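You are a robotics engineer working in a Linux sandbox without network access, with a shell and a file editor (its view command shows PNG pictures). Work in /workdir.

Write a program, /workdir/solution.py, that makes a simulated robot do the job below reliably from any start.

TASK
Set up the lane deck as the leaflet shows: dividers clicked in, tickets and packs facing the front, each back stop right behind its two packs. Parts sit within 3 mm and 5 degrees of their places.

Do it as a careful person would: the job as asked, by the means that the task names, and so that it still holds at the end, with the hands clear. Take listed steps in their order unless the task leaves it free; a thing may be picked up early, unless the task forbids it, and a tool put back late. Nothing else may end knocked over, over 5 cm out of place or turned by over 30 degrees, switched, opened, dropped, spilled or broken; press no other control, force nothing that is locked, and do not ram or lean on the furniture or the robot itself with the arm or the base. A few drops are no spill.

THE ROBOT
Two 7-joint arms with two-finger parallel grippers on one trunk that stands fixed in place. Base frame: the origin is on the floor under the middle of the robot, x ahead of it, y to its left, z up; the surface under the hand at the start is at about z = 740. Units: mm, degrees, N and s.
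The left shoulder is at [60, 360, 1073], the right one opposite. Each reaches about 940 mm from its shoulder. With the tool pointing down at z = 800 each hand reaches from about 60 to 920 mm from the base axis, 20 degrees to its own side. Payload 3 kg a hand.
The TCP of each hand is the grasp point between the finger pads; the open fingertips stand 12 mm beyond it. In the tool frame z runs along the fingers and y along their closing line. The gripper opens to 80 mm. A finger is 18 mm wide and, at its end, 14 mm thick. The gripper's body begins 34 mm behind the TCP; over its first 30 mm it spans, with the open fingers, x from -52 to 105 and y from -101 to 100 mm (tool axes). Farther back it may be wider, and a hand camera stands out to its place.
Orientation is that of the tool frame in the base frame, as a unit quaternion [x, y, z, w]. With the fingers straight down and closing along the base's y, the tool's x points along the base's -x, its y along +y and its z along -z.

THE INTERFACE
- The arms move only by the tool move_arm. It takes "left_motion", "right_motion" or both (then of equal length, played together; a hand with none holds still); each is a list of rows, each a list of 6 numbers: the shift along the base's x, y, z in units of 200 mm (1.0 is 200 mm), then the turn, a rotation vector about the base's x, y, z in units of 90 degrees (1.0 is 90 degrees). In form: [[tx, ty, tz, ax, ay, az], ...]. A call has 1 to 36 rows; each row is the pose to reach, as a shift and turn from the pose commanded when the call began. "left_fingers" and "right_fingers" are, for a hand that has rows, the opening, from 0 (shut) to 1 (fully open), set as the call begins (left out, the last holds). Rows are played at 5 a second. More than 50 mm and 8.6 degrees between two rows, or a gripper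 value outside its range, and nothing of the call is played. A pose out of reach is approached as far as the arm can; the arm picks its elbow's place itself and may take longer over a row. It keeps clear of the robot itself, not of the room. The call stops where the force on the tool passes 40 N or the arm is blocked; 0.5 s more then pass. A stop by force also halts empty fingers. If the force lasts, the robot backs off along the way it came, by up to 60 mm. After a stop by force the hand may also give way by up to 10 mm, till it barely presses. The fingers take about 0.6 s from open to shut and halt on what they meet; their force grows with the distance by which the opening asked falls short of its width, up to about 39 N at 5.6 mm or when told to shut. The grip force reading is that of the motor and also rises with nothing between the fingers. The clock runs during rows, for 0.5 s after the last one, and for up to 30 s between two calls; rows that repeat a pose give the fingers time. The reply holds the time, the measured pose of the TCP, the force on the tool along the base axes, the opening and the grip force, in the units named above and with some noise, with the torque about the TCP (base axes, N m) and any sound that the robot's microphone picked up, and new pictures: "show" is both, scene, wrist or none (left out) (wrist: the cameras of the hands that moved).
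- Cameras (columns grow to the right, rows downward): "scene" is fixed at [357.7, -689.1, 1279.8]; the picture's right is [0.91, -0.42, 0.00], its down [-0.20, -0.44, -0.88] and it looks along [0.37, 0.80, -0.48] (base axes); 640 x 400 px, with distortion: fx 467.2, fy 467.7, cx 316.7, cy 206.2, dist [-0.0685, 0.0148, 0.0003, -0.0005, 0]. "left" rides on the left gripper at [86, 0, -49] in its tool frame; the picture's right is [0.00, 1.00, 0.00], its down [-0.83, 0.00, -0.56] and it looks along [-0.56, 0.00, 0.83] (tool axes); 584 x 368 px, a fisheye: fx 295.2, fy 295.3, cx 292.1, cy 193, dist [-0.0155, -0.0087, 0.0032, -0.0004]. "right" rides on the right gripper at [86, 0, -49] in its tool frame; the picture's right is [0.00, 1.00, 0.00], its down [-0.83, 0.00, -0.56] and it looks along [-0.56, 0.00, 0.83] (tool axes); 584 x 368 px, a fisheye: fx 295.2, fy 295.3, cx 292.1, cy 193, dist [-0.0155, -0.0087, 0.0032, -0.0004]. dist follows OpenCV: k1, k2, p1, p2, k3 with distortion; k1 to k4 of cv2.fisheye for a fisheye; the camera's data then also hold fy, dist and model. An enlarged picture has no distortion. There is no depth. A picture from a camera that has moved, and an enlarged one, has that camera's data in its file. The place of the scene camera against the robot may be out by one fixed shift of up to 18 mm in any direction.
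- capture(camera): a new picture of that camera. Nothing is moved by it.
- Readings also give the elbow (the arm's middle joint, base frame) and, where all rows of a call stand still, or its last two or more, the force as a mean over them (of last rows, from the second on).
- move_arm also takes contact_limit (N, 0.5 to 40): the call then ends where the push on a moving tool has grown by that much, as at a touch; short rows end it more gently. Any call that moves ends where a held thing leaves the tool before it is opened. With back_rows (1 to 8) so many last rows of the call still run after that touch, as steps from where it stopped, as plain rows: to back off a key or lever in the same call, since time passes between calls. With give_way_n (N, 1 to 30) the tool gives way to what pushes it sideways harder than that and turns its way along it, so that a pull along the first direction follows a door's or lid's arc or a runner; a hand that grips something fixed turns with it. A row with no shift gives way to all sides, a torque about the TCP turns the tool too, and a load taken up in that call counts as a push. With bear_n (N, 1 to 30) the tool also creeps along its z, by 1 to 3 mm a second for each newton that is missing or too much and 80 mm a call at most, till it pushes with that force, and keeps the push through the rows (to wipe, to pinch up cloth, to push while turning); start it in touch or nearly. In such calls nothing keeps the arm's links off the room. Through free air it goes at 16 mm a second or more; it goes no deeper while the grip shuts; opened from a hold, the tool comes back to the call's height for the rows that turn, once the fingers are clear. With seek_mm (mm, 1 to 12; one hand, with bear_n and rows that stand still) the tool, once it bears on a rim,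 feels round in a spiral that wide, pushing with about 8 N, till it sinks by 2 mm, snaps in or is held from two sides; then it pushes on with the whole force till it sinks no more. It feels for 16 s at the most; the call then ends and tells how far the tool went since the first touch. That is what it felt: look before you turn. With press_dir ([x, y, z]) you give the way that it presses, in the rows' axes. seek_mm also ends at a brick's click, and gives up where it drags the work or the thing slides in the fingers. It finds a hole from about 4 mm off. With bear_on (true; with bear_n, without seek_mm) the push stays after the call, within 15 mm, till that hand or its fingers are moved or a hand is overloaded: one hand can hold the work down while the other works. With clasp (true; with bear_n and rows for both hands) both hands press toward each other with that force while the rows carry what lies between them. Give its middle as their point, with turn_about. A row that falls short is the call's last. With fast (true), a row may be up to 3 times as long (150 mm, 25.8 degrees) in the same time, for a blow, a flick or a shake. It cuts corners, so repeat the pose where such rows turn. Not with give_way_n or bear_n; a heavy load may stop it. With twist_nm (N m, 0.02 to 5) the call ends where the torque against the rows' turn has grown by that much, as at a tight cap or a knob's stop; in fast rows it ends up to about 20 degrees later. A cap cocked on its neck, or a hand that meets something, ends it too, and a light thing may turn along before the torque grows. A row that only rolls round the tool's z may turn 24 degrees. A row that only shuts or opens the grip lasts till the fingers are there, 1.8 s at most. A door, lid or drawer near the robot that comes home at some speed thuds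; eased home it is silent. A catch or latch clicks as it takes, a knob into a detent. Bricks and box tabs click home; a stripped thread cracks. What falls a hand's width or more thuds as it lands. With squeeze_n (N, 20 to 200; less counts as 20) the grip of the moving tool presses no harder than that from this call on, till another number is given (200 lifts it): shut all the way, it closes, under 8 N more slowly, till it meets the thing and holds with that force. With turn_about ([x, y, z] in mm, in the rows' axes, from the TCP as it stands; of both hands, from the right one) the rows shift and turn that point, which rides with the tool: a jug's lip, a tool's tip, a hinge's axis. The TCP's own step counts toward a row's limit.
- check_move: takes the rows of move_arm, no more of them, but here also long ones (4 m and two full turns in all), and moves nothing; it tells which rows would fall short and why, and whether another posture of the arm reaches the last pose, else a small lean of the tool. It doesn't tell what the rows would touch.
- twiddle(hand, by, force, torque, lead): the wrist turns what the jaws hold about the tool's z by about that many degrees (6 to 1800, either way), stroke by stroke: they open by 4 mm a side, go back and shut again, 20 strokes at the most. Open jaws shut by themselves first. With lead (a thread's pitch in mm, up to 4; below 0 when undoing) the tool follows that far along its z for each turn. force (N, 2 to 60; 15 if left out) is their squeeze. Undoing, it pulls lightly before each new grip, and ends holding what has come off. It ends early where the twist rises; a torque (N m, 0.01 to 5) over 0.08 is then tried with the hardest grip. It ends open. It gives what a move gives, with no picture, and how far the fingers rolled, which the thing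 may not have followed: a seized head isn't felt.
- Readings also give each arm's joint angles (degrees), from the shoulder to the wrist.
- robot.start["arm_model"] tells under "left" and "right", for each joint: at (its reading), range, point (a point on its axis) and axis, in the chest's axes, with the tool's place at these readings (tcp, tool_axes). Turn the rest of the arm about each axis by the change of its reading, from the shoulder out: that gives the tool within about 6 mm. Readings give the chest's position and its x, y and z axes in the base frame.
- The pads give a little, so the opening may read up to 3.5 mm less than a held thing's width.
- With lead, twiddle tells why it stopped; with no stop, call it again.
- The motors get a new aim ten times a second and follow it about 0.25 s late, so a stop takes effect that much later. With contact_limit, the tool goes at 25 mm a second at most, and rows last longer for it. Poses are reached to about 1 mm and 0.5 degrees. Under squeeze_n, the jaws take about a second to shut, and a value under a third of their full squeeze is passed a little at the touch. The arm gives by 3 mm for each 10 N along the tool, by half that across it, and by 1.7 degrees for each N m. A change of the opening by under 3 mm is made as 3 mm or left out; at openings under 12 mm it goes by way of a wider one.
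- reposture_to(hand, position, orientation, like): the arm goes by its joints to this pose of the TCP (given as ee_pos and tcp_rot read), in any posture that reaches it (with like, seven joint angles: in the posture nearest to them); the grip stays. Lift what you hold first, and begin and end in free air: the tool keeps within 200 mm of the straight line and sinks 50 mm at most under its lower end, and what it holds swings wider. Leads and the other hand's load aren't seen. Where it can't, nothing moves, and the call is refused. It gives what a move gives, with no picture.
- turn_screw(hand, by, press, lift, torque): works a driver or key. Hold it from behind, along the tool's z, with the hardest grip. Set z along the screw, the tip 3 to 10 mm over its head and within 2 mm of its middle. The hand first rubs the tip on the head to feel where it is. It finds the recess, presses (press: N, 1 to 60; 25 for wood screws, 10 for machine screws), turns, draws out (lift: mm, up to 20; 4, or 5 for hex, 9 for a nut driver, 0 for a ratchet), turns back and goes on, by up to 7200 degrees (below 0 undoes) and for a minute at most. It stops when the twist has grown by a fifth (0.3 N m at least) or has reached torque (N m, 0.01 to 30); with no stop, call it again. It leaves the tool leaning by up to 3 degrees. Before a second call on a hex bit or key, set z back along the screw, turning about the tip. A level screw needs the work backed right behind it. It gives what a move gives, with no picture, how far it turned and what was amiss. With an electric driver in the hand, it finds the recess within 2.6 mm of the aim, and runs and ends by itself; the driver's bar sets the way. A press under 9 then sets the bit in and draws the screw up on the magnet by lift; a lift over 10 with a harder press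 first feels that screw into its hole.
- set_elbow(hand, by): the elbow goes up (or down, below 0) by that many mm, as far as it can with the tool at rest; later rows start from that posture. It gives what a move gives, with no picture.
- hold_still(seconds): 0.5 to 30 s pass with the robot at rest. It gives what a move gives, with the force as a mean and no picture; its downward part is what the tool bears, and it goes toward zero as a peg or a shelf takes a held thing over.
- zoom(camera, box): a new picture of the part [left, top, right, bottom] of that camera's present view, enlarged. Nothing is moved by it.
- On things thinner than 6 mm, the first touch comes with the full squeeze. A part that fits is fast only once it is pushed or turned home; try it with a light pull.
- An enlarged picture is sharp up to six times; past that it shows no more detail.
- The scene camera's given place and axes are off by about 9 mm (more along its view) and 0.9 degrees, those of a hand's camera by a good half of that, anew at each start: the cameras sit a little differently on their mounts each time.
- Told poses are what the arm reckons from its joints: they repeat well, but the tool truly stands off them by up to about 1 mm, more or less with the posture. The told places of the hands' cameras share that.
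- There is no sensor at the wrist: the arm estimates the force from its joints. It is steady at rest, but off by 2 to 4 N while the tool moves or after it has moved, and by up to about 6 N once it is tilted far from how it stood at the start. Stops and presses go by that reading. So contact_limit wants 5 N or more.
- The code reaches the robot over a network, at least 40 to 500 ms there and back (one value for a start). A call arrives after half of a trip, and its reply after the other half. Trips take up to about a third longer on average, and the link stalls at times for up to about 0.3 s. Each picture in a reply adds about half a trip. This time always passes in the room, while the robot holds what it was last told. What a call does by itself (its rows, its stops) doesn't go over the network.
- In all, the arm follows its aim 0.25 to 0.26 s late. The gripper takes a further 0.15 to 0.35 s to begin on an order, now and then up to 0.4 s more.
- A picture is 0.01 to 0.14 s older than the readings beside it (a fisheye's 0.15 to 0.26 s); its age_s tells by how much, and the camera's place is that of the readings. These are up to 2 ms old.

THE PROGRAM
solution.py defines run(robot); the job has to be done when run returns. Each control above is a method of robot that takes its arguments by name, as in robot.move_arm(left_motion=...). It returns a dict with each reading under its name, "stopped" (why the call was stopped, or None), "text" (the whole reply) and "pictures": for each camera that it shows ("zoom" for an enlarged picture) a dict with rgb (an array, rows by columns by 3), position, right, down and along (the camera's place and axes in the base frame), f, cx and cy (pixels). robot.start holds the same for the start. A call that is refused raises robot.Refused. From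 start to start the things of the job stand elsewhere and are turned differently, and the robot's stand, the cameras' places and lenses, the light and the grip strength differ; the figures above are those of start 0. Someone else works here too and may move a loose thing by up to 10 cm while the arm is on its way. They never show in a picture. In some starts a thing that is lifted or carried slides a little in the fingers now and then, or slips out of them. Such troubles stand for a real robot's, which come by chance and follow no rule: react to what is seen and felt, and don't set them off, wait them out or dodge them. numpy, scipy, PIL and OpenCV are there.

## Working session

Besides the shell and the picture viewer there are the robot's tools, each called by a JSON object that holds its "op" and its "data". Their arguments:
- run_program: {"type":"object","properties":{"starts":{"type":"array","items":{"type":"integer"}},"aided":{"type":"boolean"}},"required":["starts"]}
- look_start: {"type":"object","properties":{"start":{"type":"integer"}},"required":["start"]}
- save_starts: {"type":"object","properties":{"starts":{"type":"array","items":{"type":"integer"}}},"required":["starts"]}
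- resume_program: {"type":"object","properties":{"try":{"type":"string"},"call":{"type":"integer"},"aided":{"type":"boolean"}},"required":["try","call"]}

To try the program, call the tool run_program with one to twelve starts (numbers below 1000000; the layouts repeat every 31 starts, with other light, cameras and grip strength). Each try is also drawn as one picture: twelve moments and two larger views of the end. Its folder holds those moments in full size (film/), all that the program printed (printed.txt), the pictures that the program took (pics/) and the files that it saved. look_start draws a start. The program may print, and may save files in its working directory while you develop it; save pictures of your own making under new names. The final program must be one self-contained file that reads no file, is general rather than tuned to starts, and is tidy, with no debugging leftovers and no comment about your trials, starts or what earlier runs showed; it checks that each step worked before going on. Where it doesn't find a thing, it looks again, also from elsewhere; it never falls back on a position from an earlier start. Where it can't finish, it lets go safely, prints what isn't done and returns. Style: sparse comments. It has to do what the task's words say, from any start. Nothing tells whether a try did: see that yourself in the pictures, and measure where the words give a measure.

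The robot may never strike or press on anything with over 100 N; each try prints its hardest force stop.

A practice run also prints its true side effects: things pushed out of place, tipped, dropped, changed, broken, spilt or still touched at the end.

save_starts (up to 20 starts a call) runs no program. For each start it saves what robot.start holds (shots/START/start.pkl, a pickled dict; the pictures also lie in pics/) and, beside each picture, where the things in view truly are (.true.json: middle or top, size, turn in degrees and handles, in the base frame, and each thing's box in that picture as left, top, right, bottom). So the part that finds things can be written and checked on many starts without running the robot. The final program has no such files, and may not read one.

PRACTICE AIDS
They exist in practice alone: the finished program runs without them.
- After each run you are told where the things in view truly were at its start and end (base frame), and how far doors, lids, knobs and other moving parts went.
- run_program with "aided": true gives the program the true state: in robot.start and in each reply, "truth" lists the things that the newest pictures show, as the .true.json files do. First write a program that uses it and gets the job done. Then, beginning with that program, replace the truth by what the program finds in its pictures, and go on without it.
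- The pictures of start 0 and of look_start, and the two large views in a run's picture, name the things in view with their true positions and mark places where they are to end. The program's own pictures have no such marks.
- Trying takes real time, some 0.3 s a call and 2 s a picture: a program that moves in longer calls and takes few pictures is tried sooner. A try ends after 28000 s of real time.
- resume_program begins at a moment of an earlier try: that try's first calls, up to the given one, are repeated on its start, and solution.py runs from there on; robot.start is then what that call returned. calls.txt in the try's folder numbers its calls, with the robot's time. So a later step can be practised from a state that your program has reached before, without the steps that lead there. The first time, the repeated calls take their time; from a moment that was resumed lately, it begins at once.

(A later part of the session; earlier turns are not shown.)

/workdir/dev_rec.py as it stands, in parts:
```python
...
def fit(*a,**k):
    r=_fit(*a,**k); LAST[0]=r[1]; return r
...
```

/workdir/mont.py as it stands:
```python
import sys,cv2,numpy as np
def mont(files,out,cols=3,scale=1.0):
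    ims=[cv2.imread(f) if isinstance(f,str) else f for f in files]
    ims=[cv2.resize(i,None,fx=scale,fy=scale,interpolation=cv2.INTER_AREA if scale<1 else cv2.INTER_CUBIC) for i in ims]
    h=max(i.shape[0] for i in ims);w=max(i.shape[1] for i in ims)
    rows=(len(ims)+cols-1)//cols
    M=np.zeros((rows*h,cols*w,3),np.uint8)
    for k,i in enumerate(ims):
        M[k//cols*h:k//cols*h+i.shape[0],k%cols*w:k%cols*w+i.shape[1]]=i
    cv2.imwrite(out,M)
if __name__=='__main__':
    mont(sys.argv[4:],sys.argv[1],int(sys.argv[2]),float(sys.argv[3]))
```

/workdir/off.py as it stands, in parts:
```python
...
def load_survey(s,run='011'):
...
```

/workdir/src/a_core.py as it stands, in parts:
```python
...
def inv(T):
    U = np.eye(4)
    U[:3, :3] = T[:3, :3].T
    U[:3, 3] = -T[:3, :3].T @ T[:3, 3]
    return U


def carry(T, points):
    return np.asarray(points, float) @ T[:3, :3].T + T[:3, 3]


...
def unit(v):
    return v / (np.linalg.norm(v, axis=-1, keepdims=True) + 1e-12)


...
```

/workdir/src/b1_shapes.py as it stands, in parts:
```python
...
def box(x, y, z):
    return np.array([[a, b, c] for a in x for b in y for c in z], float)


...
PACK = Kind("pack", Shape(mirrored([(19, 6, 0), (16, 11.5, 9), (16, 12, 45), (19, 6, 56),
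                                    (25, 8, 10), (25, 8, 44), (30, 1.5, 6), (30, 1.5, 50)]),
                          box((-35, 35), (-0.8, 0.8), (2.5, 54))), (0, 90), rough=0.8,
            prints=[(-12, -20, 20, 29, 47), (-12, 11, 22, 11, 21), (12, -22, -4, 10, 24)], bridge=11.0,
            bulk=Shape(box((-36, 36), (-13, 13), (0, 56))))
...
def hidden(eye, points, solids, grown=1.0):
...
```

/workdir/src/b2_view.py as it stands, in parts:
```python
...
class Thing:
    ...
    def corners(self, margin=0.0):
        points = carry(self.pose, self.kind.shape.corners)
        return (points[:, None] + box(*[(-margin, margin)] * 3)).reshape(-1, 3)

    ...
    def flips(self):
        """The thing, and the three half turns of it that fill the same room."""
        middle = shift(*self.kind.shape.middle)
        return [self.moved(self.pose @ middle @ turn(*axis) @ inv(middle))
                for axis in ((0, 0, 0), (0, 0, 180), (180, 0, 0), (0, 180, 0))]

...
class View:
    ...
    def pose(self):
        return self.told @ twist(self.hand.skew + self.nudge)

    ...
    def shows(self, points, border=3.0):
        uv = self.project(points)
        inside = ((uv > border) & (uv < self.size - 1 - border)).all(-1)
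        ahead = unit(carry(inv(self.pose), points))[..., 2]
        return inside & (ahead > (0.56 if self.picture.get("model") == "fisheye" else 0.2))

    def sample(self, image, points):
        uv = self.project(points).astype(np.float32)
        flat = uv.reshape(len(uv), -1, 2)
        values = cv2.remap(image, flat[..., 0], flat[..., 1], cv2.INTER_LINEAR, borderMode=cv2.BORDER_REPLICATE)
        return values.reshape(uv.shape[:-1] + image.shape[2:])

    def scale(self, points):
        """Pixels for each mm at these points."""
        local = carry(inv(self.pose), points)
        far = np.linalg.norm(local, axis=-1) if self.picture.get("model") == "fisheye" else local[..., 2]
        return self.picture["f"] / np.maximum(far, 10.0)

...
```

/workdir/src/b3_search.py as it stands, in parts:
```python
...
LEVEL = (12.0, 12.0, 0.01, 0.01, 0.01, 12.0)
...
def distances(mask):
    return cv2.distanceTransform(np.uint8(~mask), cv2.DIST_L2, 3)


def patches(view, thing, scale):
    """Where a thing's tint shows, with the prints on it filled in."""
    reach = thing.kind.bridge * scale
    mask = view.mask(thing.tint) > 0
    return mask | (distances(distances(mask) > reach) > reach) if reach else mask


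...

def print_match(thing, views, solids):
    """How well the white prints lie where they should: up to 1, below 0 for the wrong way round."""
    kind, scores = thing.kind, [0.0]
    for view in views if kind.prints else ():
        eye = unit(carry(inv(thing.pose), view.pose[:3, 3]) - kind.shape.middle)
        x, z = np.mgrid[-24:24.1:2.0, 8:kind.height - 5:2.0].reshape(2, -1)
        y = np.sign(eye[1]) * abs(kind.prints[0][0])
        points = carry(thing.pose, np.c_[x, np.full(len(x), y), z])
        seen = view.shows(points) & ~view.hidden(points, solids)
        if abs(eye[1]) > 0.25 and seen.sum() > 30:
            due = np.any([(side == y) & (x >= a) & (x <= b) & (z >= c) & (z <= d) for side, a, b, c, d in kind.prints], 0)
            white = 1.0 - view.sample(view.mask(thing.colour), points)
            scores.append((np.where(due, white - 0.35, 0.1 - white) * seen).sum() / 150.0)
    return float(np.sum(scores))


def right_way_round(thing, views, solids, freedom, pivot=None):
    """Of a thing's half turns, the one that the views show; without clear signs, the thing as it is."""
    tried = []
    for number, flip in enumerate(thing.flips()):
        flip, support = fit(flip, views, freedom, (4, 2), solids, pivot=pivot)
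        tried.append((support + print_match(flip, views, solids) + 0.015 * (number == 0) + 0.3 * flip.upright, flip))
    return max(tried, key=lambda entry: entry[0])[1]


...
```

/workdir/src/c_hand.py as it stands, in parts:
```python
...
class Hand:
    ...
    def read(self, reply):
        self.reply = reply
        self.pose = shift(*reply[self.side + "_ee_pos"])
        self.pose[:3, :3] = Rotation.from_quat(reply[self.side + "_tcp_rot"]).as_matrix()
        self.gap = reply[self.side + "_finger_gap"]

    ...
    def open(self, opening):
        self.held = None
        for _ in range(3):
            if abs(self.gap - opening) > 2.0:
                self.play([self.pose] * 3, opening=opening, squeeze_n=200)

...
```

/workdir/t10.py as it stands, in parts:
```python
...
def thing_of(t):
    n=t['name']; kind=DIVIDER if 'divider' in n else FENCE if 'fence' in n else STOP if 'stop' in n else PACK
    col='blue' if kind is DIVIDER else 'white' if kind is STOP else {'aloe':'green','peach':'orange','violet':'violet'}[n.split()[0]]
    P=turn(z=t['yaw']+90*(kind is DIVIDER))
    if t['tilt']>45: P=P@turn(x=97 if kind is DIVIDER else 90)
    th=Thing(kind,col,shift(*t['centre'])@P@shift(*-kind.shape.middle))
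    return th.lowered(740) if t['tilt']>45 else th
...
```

View /workdir/v/a.png

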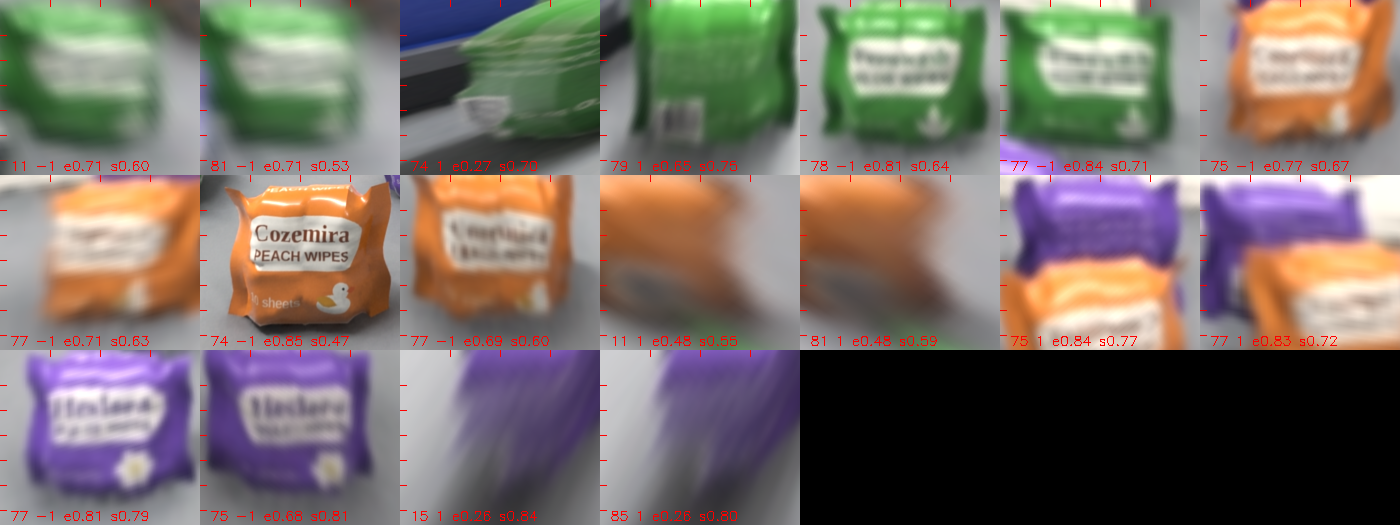

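```bash
cd /workdir && python3 - <<'E'
p='/workdir/src/b3_search.py'; s=open(p).read()
old=s[s.index("def print_match"):s.index("def right_way_round")]
new='''def print_match(thing, views, solids):
    """How well the white prints lie where they should, from -1 to 1."""
    kind, total, weights = thing.kind, 0.0, 0.0
    x, z = np.mgrid[-18:18.1:2.0, 0.2 * kind.height:0.82 * kind.height:2.0].reshape(2, -1)
    for view in views if kind.prints else ():
        facing = unit(carry(inv(thing.pose), view.pose[:3, 3]) - kind.shape.middle)[1]
        y = np.sign(facing) * abs(kind.prints[0][0])
        points = carry(thing.pose, np.c_[x, np.full(len(x), y), z])
        seen = view.shows(points) & ~view.hidden(points, solids)
        due = np.any([(side == y) & (x >= a) & (x <= b) & (z >= c) & (z <= d) for side, a, b, c, d in kind.prints], 0)
        plain = view.sample(np.float32(opened(view.mask(thing.colour) > 0, 0.9 * view.scale(thing.middle))), points)
        weight = max(abs(facing) - 0.25, 0.0) ** 2 * min(view.scale(thing.middle), 1.5) * seen / len(x)
        total += weight @ (2 * np.abs(plain - due) - 1)
        weights += weight.sum()
    return total / max(weights, 0.05)


'''
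s=s.replace(old,new)
s=s.replace('''def patches(view, thing, scale):''','''def opened(mask, reach):
    """A mask without its thin strokes."""
    return distances(distances(~mask) > reach) <= reach


def patches(view, thing, scale):''')
s=s.replace('''    reach = thing.kind.bridge * scale
    mask = view.mask(thing.tint) > 0
    return mask | (distances(distances(mask) > reach) > reach) if reach else mask
''','''    mask = view.mask(thing.tint) > 0
    return mask | ~opened(~mask, thing.kind.bridge * scale) if thing.kind.bridge else mask
''')
open(p,'w').write(s)
p='/workdir/src/b1_shapes.py'; s=open(p).read()
s=s.replace("box((-35, 35), (-0.8, 0.8), (2.5, 54))), (0, 90), rough=0.8,","box((-33.5, 33.5), (-0.8, 0.8), (2.5, 54))), (0, 90), rough=1.3,")
s=s.replace("prints=[(-12, -20, 20, 29, 47), (-12, 11, 22, 11, 21), (12, -22, -4, 10, 24)]","prints=[(-11.5, -20, 20, 27, 47), (-11.5, 8, 20, 10, 20), (11.5, -20, -2, 9, 23)]")
open(p,'w').write(s)
E
cat > t12.py <<'E'
from off import *
from t10 import thing_of
for s in (33,34,47,51,54,56,57,37):
    deck,V,truth=load_survey(s)
    T=[thing_of(t) for t in truth]; line=[]
    for t in T:
        if t.kind is PACK:
            sol=[o.solid for o in T if o is not t]
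            views=[v for v in V if v.shows(t.corners()).mean()>.5]
            out=[]
            for f in t.flips():
                g,sp=fit(f,views,LEVEL,(4,2),sol); out.append((sp,print_match(g,views,sol),np.linalg.norm(g.middle-t.middle)))
            line.append(f'{t.colour[0]} s{out[0][0]:.2f} e{out[0][2]:.1f} m{out[0][1]:.1f}/'+','.join(f'{o[1]:.1f}' for o in out[1:]))
    print(s,*line,sep=' | ')
E
python3 t12.py
```

```text
33 | g s0.52 e0.4 m0.2/-0.3,-0.1,-0.1 | g s0.59 e1.4 m0.8/-0.4,0.0,-0.4 | o s0.69 e3.9 m0.9/-0.4,0.1,0.3 | o s0.61 e3.6 m0.0/-0.1,-0.1,0.0 | v s0.73 e0.7 m0.8/-0.3,-0.1,-0.3 | v s0.69 e1.7 m0.2/-0.1,-0.1,-0.0
34 | g s0.68 e0.4 m0.8/-0.4,0.1,-0.4 | g s0.76 e1.6 m0.8/-0.4,-0.1,-0.3 | o s0.61 e2.0 m0.8/-0.4,-0.0,-0.4 | o s0.72 e2.2 m0.9/-0.3,0.1,0.3 | v s0.72 e1.2 m0.8/-0.3,-0.1,-0.3 | v s0.68 e1.6 m0.8/-0.3,-0.1,-0.3
47 | g s0.53 e0.9 m0.0/-0.1,-0.1,0.0 | g s0.69 e0.8 m0.8/-0.4,-0.1,-0.3 | o s0.64 e1.1 m0.8/-0.4,0.1,-0.3 | o s0.75 e2.6 m0.8/-0.3,0.1,0.1 | v s0.69 e0.6 m0.8/-0.3,-0.1,-0.3 | v s0.73 e0.5 m0.8/-0.4,-0.2,-0.2
51 | g s0.57 e1.3 m0.8/-0.4,0.1,0.2 | g s0.83 e0.3 m0.8/-0.4,0.0,-0.4 | o s0.69 e1.8 m0.8/-0.4,0.1,-0.5 | o s0.74 e2.7 m0.4/-0.2,0.2,-0.0 | v s0.74 e1.4 m0.9/-0.3,0.0,-0.1 | v s0.78 e1.3 m0.3/-0.2,-0.1,-0.0
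54 | g s0.73 e1.8 m0.8/-0.4,0.0,0.0 | g s0.75 e2.2 m0.8/-0.4,-0.0,-0.4 | o s0.62 e2.1 m0.8/-0.5,0.0,-0.4 | o s0.72 e1.2 m0.9/-0.3,0.1,0.3 | v s0.69 e3.1 m0.8/-0.3,-0.0,-0.3 | v s0.64 e1.1 m0.0/-0.0,0.0,-0.0
56 | g s0.64 e0.7 m0.6/-0.6,-0.2,-0.2 | g s0.76 e0.9 m0.8/-0.4,0.1,-0.5 | o s0.71 e1.0 m0.8/-0.4,0.1,-0.5 | o s0.79 e2.2 m0.8/-0.6,0.2,0.2 | v s0.77 e0.8 m0.9/-0.3,-0.1,-0.3 | v s0.70 e0.6 m0.7/-0.3,-0.1,-0.2
57 | g s0.73 e0.0 m0.7/-0.4,-0.0,-0.2 | g s0.70 e0.9 m0.8/-0.5,-0.0,-0.4 | o s0.61 e0.4 m0.8/-0.4,0.1,-0.4 | o s0.76 e1.9 m0.6/-0.6,0.1,-0.3 | v s0.71 e1.4 m0.8/-0.4,-0.1,-0.3 | v s0.71 e1.4 m0.8/-0.3,-0.1,-0.3
37 | g s0.73 e0.5 m1.0/-0.3,0.0,0.3 | g s0.74 e1.3 m0.7/-0.5,-0.2,-0.2 | o s0.67 e1.0 m0.4/-0.4,-0.1,-0.2 | o s0.66 e1.1 m0.7/-0.5,0.1,-0.5 | v s0.67 e0.1 m0.9/-0.3,-0.0,0.1 | v s0.67 e0.7 m0.7/-0.4,-0.1,-0.2
```

```bash
cd /workdir && wc -l src/*.py && cat src/a_core.py src/b1_shapes.py
```

```text
  120 src/a_core.py
  161 src/b1_shapes.py
  304 src/b2_view.py
  149 src/b3_search.py
  141 src/c_hand.py
   81 src/d_grips.py
  165 src/e_bench.py
  552 src/f_job.py
 1673 total
"""Sets up the lane deck: dividers, price fences, two rows of packs, back stops."""
from functools import lru_cache
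from itertools import product

import cv2
import numpy as np
from scipy.ndimage import gaussian_filter1d
from scipy.spatial import ConvexHull
from scipy.spatial.transform import Rotation

# Poses are 4x4 matrices in the base frame; mm, degrees, N.
UP = np.array([0.0, 0.0, 1.0])
FINGERS_DOWN = np.diag([-1.0, 1.0, -1.0, 1.0])
TIP = 12.0
TABLE_Z = 740.0


class Trouble(Exception):
    """A step did not work; near: where things may now lie otherwise than thought."""

    def __init__(self, text, near=None):
        super().__init__(text)
        self.near = near


def shift(x=0.0, y=0.0, z=0.0):
    T = np.eye(4)
    T[:3, 3] = x, y, z
    return T


def turn(x=0.0, y=0.0, z=0.0):
    T = np.eye(4)
    T[:3, :3] = cv2.Rodrigues(np.radians([x, y, z]))[0]
    return T


def frame(point, z, y):
    T = shift(*point)
    T[:3, :3] = np.c_[np.cross(y, z), y, z]
    return T


def twist(v):
    return shift(*v[:3]) @ turn(*v[3:6])


def inv(T):
    U = np.eye(4)
    U[:3, :3] = T[:3, :3].T
    U[:3, 3] = -T[:3, :3].T @ T[:3, 3]
    return U


def carry(T, points):
    return np.asarray(points, float) @ T[:3, :3].T + T[:3, 3]


def rotvec(T):
    return Rotation.from_matrix(T[:3, :3]).as_rotvec(degrees=True)


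def apart(A, B):
    return np.linalg.norm(A[:3, 3] - B[:3, 3]), np.linalg.norm(rotvec(inv(A) @ B))


def heading(v):
    return np.degrees(np.arctan2(v[1], v[0]))


def wrap(angle, middle=0.0):
    return (angle - middle + 180.0) % 360.0 - 180.0 + middle


def unit(v):
    return v / (np.linalg.norm(v, axis=-1, keepdims=True) + 1e-12)


def tool(point, yaw, pitch=0.0):
    """Fingers down; at yaw 0 the camera looks along +x, and pitch tips its view down."""
    return shift(*point) @ turn(z=yaw) @ turn(y=pitch) @ FINGERS_DOWN


def at_height(T, z):
    return shift(z=z - T[2, 3]) @ T


def solve(residuals, x, rounds=2):
    """Gauss-Newton; residuals(x) gives (measurements, priors), the former weighted robustly."""
    for _ in range(rounds):
        n = len(residuals(x)[0])
        r = np.concatenate(residuals(x))
        J = np.array([np.concatenate(residuals(x + 1e-3 * e)) - r for e in np.eye(len(x))]).T / 1e-3
        step, w = np.zeros(len(x)), np.ones(len(r))
        for softness in (8.0, 4.0, 2.0, 2.0):
            w[:n] = 1.0 / (1.0 + ((r + J @ step)[:n] / softness) ** 2)
            step = np.linalg.solve(J.T @ (J * w[:, None]) + 1e-9 * np.eye(len(x)), -J.T @ (w * r))
        x = x + step
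    return x


def told_pose(picture):
    T = shift(*picture["position"])
    u, _, vt = np.linalg.svd(np.array([picture["right"], picture["down"], picture["along"]], float).T)
    T[:3, :3] = u @ vt
    return T


def lens(picture, local):
    """Pixels of points given in the camera's own axes."""
    x, y, z = local[..., 0], local[..., 1], local[..., 2]
    if picture.get("model") == "fisheye":
        r = np.hypot(x, y) + 1e-9
        t = np.minimum(np.arctan2(r, z), 1.5)
        k = picture["dist"]
        s = t * (1 + t * t * (k[0] + t * t * (k[1] + t * t * (k[2] + t * t * k[3])))) / r
    else:
        s = 1.0 / np.maximum(z, 1.0)
    return np.stack([picture["cx"] + picture["f"] * x * s,
                     picture["cy"] + picture.get("fy", picture["f"]) * y * s], -1)


# ---------------------------------------------------------------- shapes

def box(x, y, z):
    return np.array([[a, b, c] for a in x for b in y for c in z], float)


def plate(half, thick, low, high, radii):
    """An upright plate along x whose two top corners are rounded."""
    profile = [(-half, low), (half, low)]
    for side, r in zip((-1, 1), radii):
        profile += [(side * (half - r + r * np.cos(a)), high - r + r * np.sin(a))
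                    for a in np.linspace(0, np.pi / 2, 5)]
    return np.array([[x, y, z] for x, z in profile for y in (-thick / 2, thick / 2)])


def mirrored(points):
    return np.unique([[a * x, b * y, z] for x, y, z in points for a in (-1, 1) for b in (-1, 1)], axis=0)


class Shape:
    """A union of convex pieces, with its edges cut into short lengths."""

    def __init__(self, *pieces, step=4.0):
        self.pieces, self.planes = pieces, []
        edges = []
        for number, points in enumerate(pieces):
            hull = ConvexHull(points)
            self.planes.append(np.unique(hull.equations.round(5), axis=0))
            for i, neighbours in enumerate(hull.neighbors):
                for k, j in enumerate(neighbours):
                    one, other = hull.equations[i, :3], hull.equations[j, :3]
                    if j > i and one @ other < 0.9999:
                        cuts = points[np.delete(hull.simplices[i], k)]
                        n = max(1, int(round(np.linalg.norm(cuts[1] - cuts[0]) / step)))
                        run = (cuts[1] - cuts[0]) / n
                        edges += [[*(cuts[0] + (m + 0.5) * run), *run, *one, *other, number] for m in range(n)]
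        edges = np.array(edges)
        self.point, self.run, self.one, self.other = (edges[:, k:k + 3] for k in (0, 3, 6, 9))
        self.piece = edges[:, 12].astype(int)
        self.corners = np.vstack(pieces)
        self.middle = (self.corners.min(0) + self.corners.max(0)) / 2
        self.radius = np.linalg.norm(self.corners - self.middle, axis=1).max()
        self.skin = np.vstack([self.point, self.corners])

    def depth(self, points):
        """Distance of points from the shape (a lower bound); below zero inside."""
        return np.min([(points @ p[:, :3].T + p[:, 3]).max(1) for p in self.planes], axis=0)

    def crossed(self, eye, points, reach=1.0, grown=0.0, skip=None):
        """Whether the sight lines from the eye to reach times as far as the points meet the shape."""
        hit = np.zeros(len(points), bool)
        for number, planes in enumerate(self.planes):
            height = planes[:, :3] @ eye + planes[:, 3] - grown
            if height.max() <= 0:
                continue
            rate = (points - eye) @ planes[:, :3].T
            t = -height / np.where(np.abs(rate) < 1e-9, 1e-9, rate)
            enter = np.where(rate < 0, t, 0.0).max(1)
            leave = np.where(rate >= 0, t, reach).min(1)
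            hit |= (enter < np.minimum(leave, reach)) & (True if skip is None else skip != number)
        return hit


class Kind:
    """A sort of thing. Its frame: x along it, z up from its foot; its front looks along -y.

    rests: rolls about x at which it stays on a table. prints: white patches as (y, x, x, z, z).
    bridge: half the widest gap in its colour. bulk: the room that it takes up, if not its shape.
    """

    def __init__(self, name, shape, rests=(0,), rough=0.15, prints=(), bridge=0.0, bulk=None):
        self.name, self.shape, self.bulk = name, shape, bulk or shape
        self.rests, self.rough, self.prints, self.bridge = rests, rough, prints, bridge
        self.half, _, self.height = self.bulk.corners.max(0)
        inner = shape.point - shape.middle
        inner = np.vstack([inner - np.clip(inner, -2.0, 2.0), 0.5 * inner])
        probes = [np.zeros(3)]
        while len(probes) < 28:
            probes.append(inner[np.linalg.norm(inner[:, None] - probes, axis=2).min(1).argmax()])
        self.probes = np.array(probes)


DIVIDER = Kind("divider", Shape(box((-58.7, 58.7), (-7, 7), (0, 9.5)), plate(58.7, 3, 9.5, 51, (10, 20))), (0, 97, -97))
FENCE = Kind("price fence", Shape(box((-36, 36), (-2, 2), (0, 40))), (90,), prints=[(-2, -22, 22, 19, 34)], bridge=9.0)
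STOP = Kind("back stop", Shape(plate(23, 3, 11, 84, (14, 14)), box((-15, 15), (-1.5, 1.5), (0, 11))), (90,))
PACK = Kind("pack", Shape(mirrored([(19, 6, 0), (16, 11.5, 9), (16, 12, 45), (19, 6, 56),
                                    (25, 8, 10), (25, 8, 44), (30, 1.5, 6), (30, 1.5, 50)]),
                          box((-33.5, 33.5), (-0.8, 0.8), (2.5, 54))), (0, 90), rough=1.3,
            prints=[(-11.5, -20, 20, 27, 47), (-11.5, 8, 20, 10, 20), (11.5, -20, -2, 9, 23)], bridge=11.0,
            bulk=Shape(box((-36, 36), (-13, 13), (0, 56))))
RACK = Kind("rack", Shape(box((-94.5, 94.5), (-56, 56), (0, 16)), step=6.0), rough=0.4, bridge=28.0)
RACK_SLOTS = [(x, y, 6.0) for x in (-46.0, 64.0) for y in (-40.0, 0.0, 40.0)]
LEAFLET = Kind("leaflet", Shape(np.array([[x, y, z] for x in (-212, 212) for y, z in ((0, 0), (143, 264), (143, 0))]),
                                step=12.0), rough=0.8)

# The deck's frame: x to the back, y to the left, z up from the floor of its lanes.
DECK_HEIGHT = 28.0
DECK = Shape(box((-61, 66), (-136, 136), (-DECK_HEIGHT, -0.5)), box((-75, -61), (-136, 136), (-DECK_HEIGHT, 3.5)),
             step=8.0)
GROOVES = (-120.0, -40.0, 40.0, 120.0)
LANES = {"green": 80.0, "orange": 0.0, "violet": -80.0}
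FENCE_X, PACK_X, STOP_X = -68.0, (-46.0, -18.0), 0.0


def hole_rims():
    """Rims of the deck's holes: point, run, and direction away from the hole."""
    holes = [(0.0, y, -0.4, 59.8, 7.5) for y in GROOVES]
    for y in LANES.values():
        holes += [(STOP_X, y, -0.4, 2.25, 15.55), (STOP_X + 28, y, -0.4, 2.25, 15.55), (FENCE_X, y, 3.6, 2.75, 36.7)]
    rims = []
    for x, y, z, *halves in holes:
        for axis in (0, 1):
            out, run = np.eye(3)[axis], np.eye(3)[1 - axis]
            span = max(halves[1 - axis] - 1.5, 1.0)
            n = int(np.ceil(span / 5.0))
            for side in ((1,) if halves[axis] > 50 else (-1, 1)):
                for k in range(n):
                    point = [x, y, z] + side * halves[axis] * out + ((2 * k + 1) / n - 1) * span * run
                    rims.append([*point, *(2 * span / n * run), *(side * out)])
    return np.array(rims)


RIMS = hole_rims()
LEAFLET_EDGE = np.array([[x, 0, 0, 10, 0, 0, 0, 1, 0] for x in range(-205, 206, 10)], float)


@lru_cache(maxsize=None)
def gripper(gap):
    """The hand in its tool frame."""
    pieces = [box((-20, 20), (-101, 101), (-105, -34)), box((-50, 50), (-50, 50), (-230, -95)),
              box((82, 118), (-17, 17), (-76, -33)), box((20, 82), (-8, 8), (-110, -55)),
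              box((-54, -20), (-17, 17), (-95, -42))]
    for side in (-1, 1):
        inner = side * gap / 2
        pad = box((-9, 9), (inner, inner + side * 14.5), (-7, TIP))
        shank = np.vstack([box((-9, 9), (inner + side * 6, inner + side * 14.5), (-7,)),
                           box((-11, 11), (inner + side * 14, inner + side * 27), (-24, -34))])
        pieces += [pad, shank]
    return Shape(*pieces, step=6.0)


def clearance(solid, others, enough=30.0):
    """Least distance from a solid, a (shape, pose) pair, to the others; below zero where they overlap."""
    shape, back = solid[0], inv(solid[1])
    for other, pose in others:
        T = back @ pose
        if shape.depth(carry(T, other.middle[None]))[0] - other.radius < enough:
            enough = min(enough, shape.depth(carry(T, other.skin)).min(), other.depth(carry(inv(T), shape.skin)).min())
    return enough


def hidden(eye, points, solids, grown=1.0):
    hit = np.zeros(len(points), bool)
    for shape, pose in solids:
        back = inv(pose)
        start, ends = carry(back, eye), carry(back, points)
        if np.linalg.norm(np.cross(unit(ends - start), shape.middle - start), axis=1).min(initial=1e9) < shape.radius:
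            hit |= shape.crossed(start, ends, 0.995, grown)
    return hit
```

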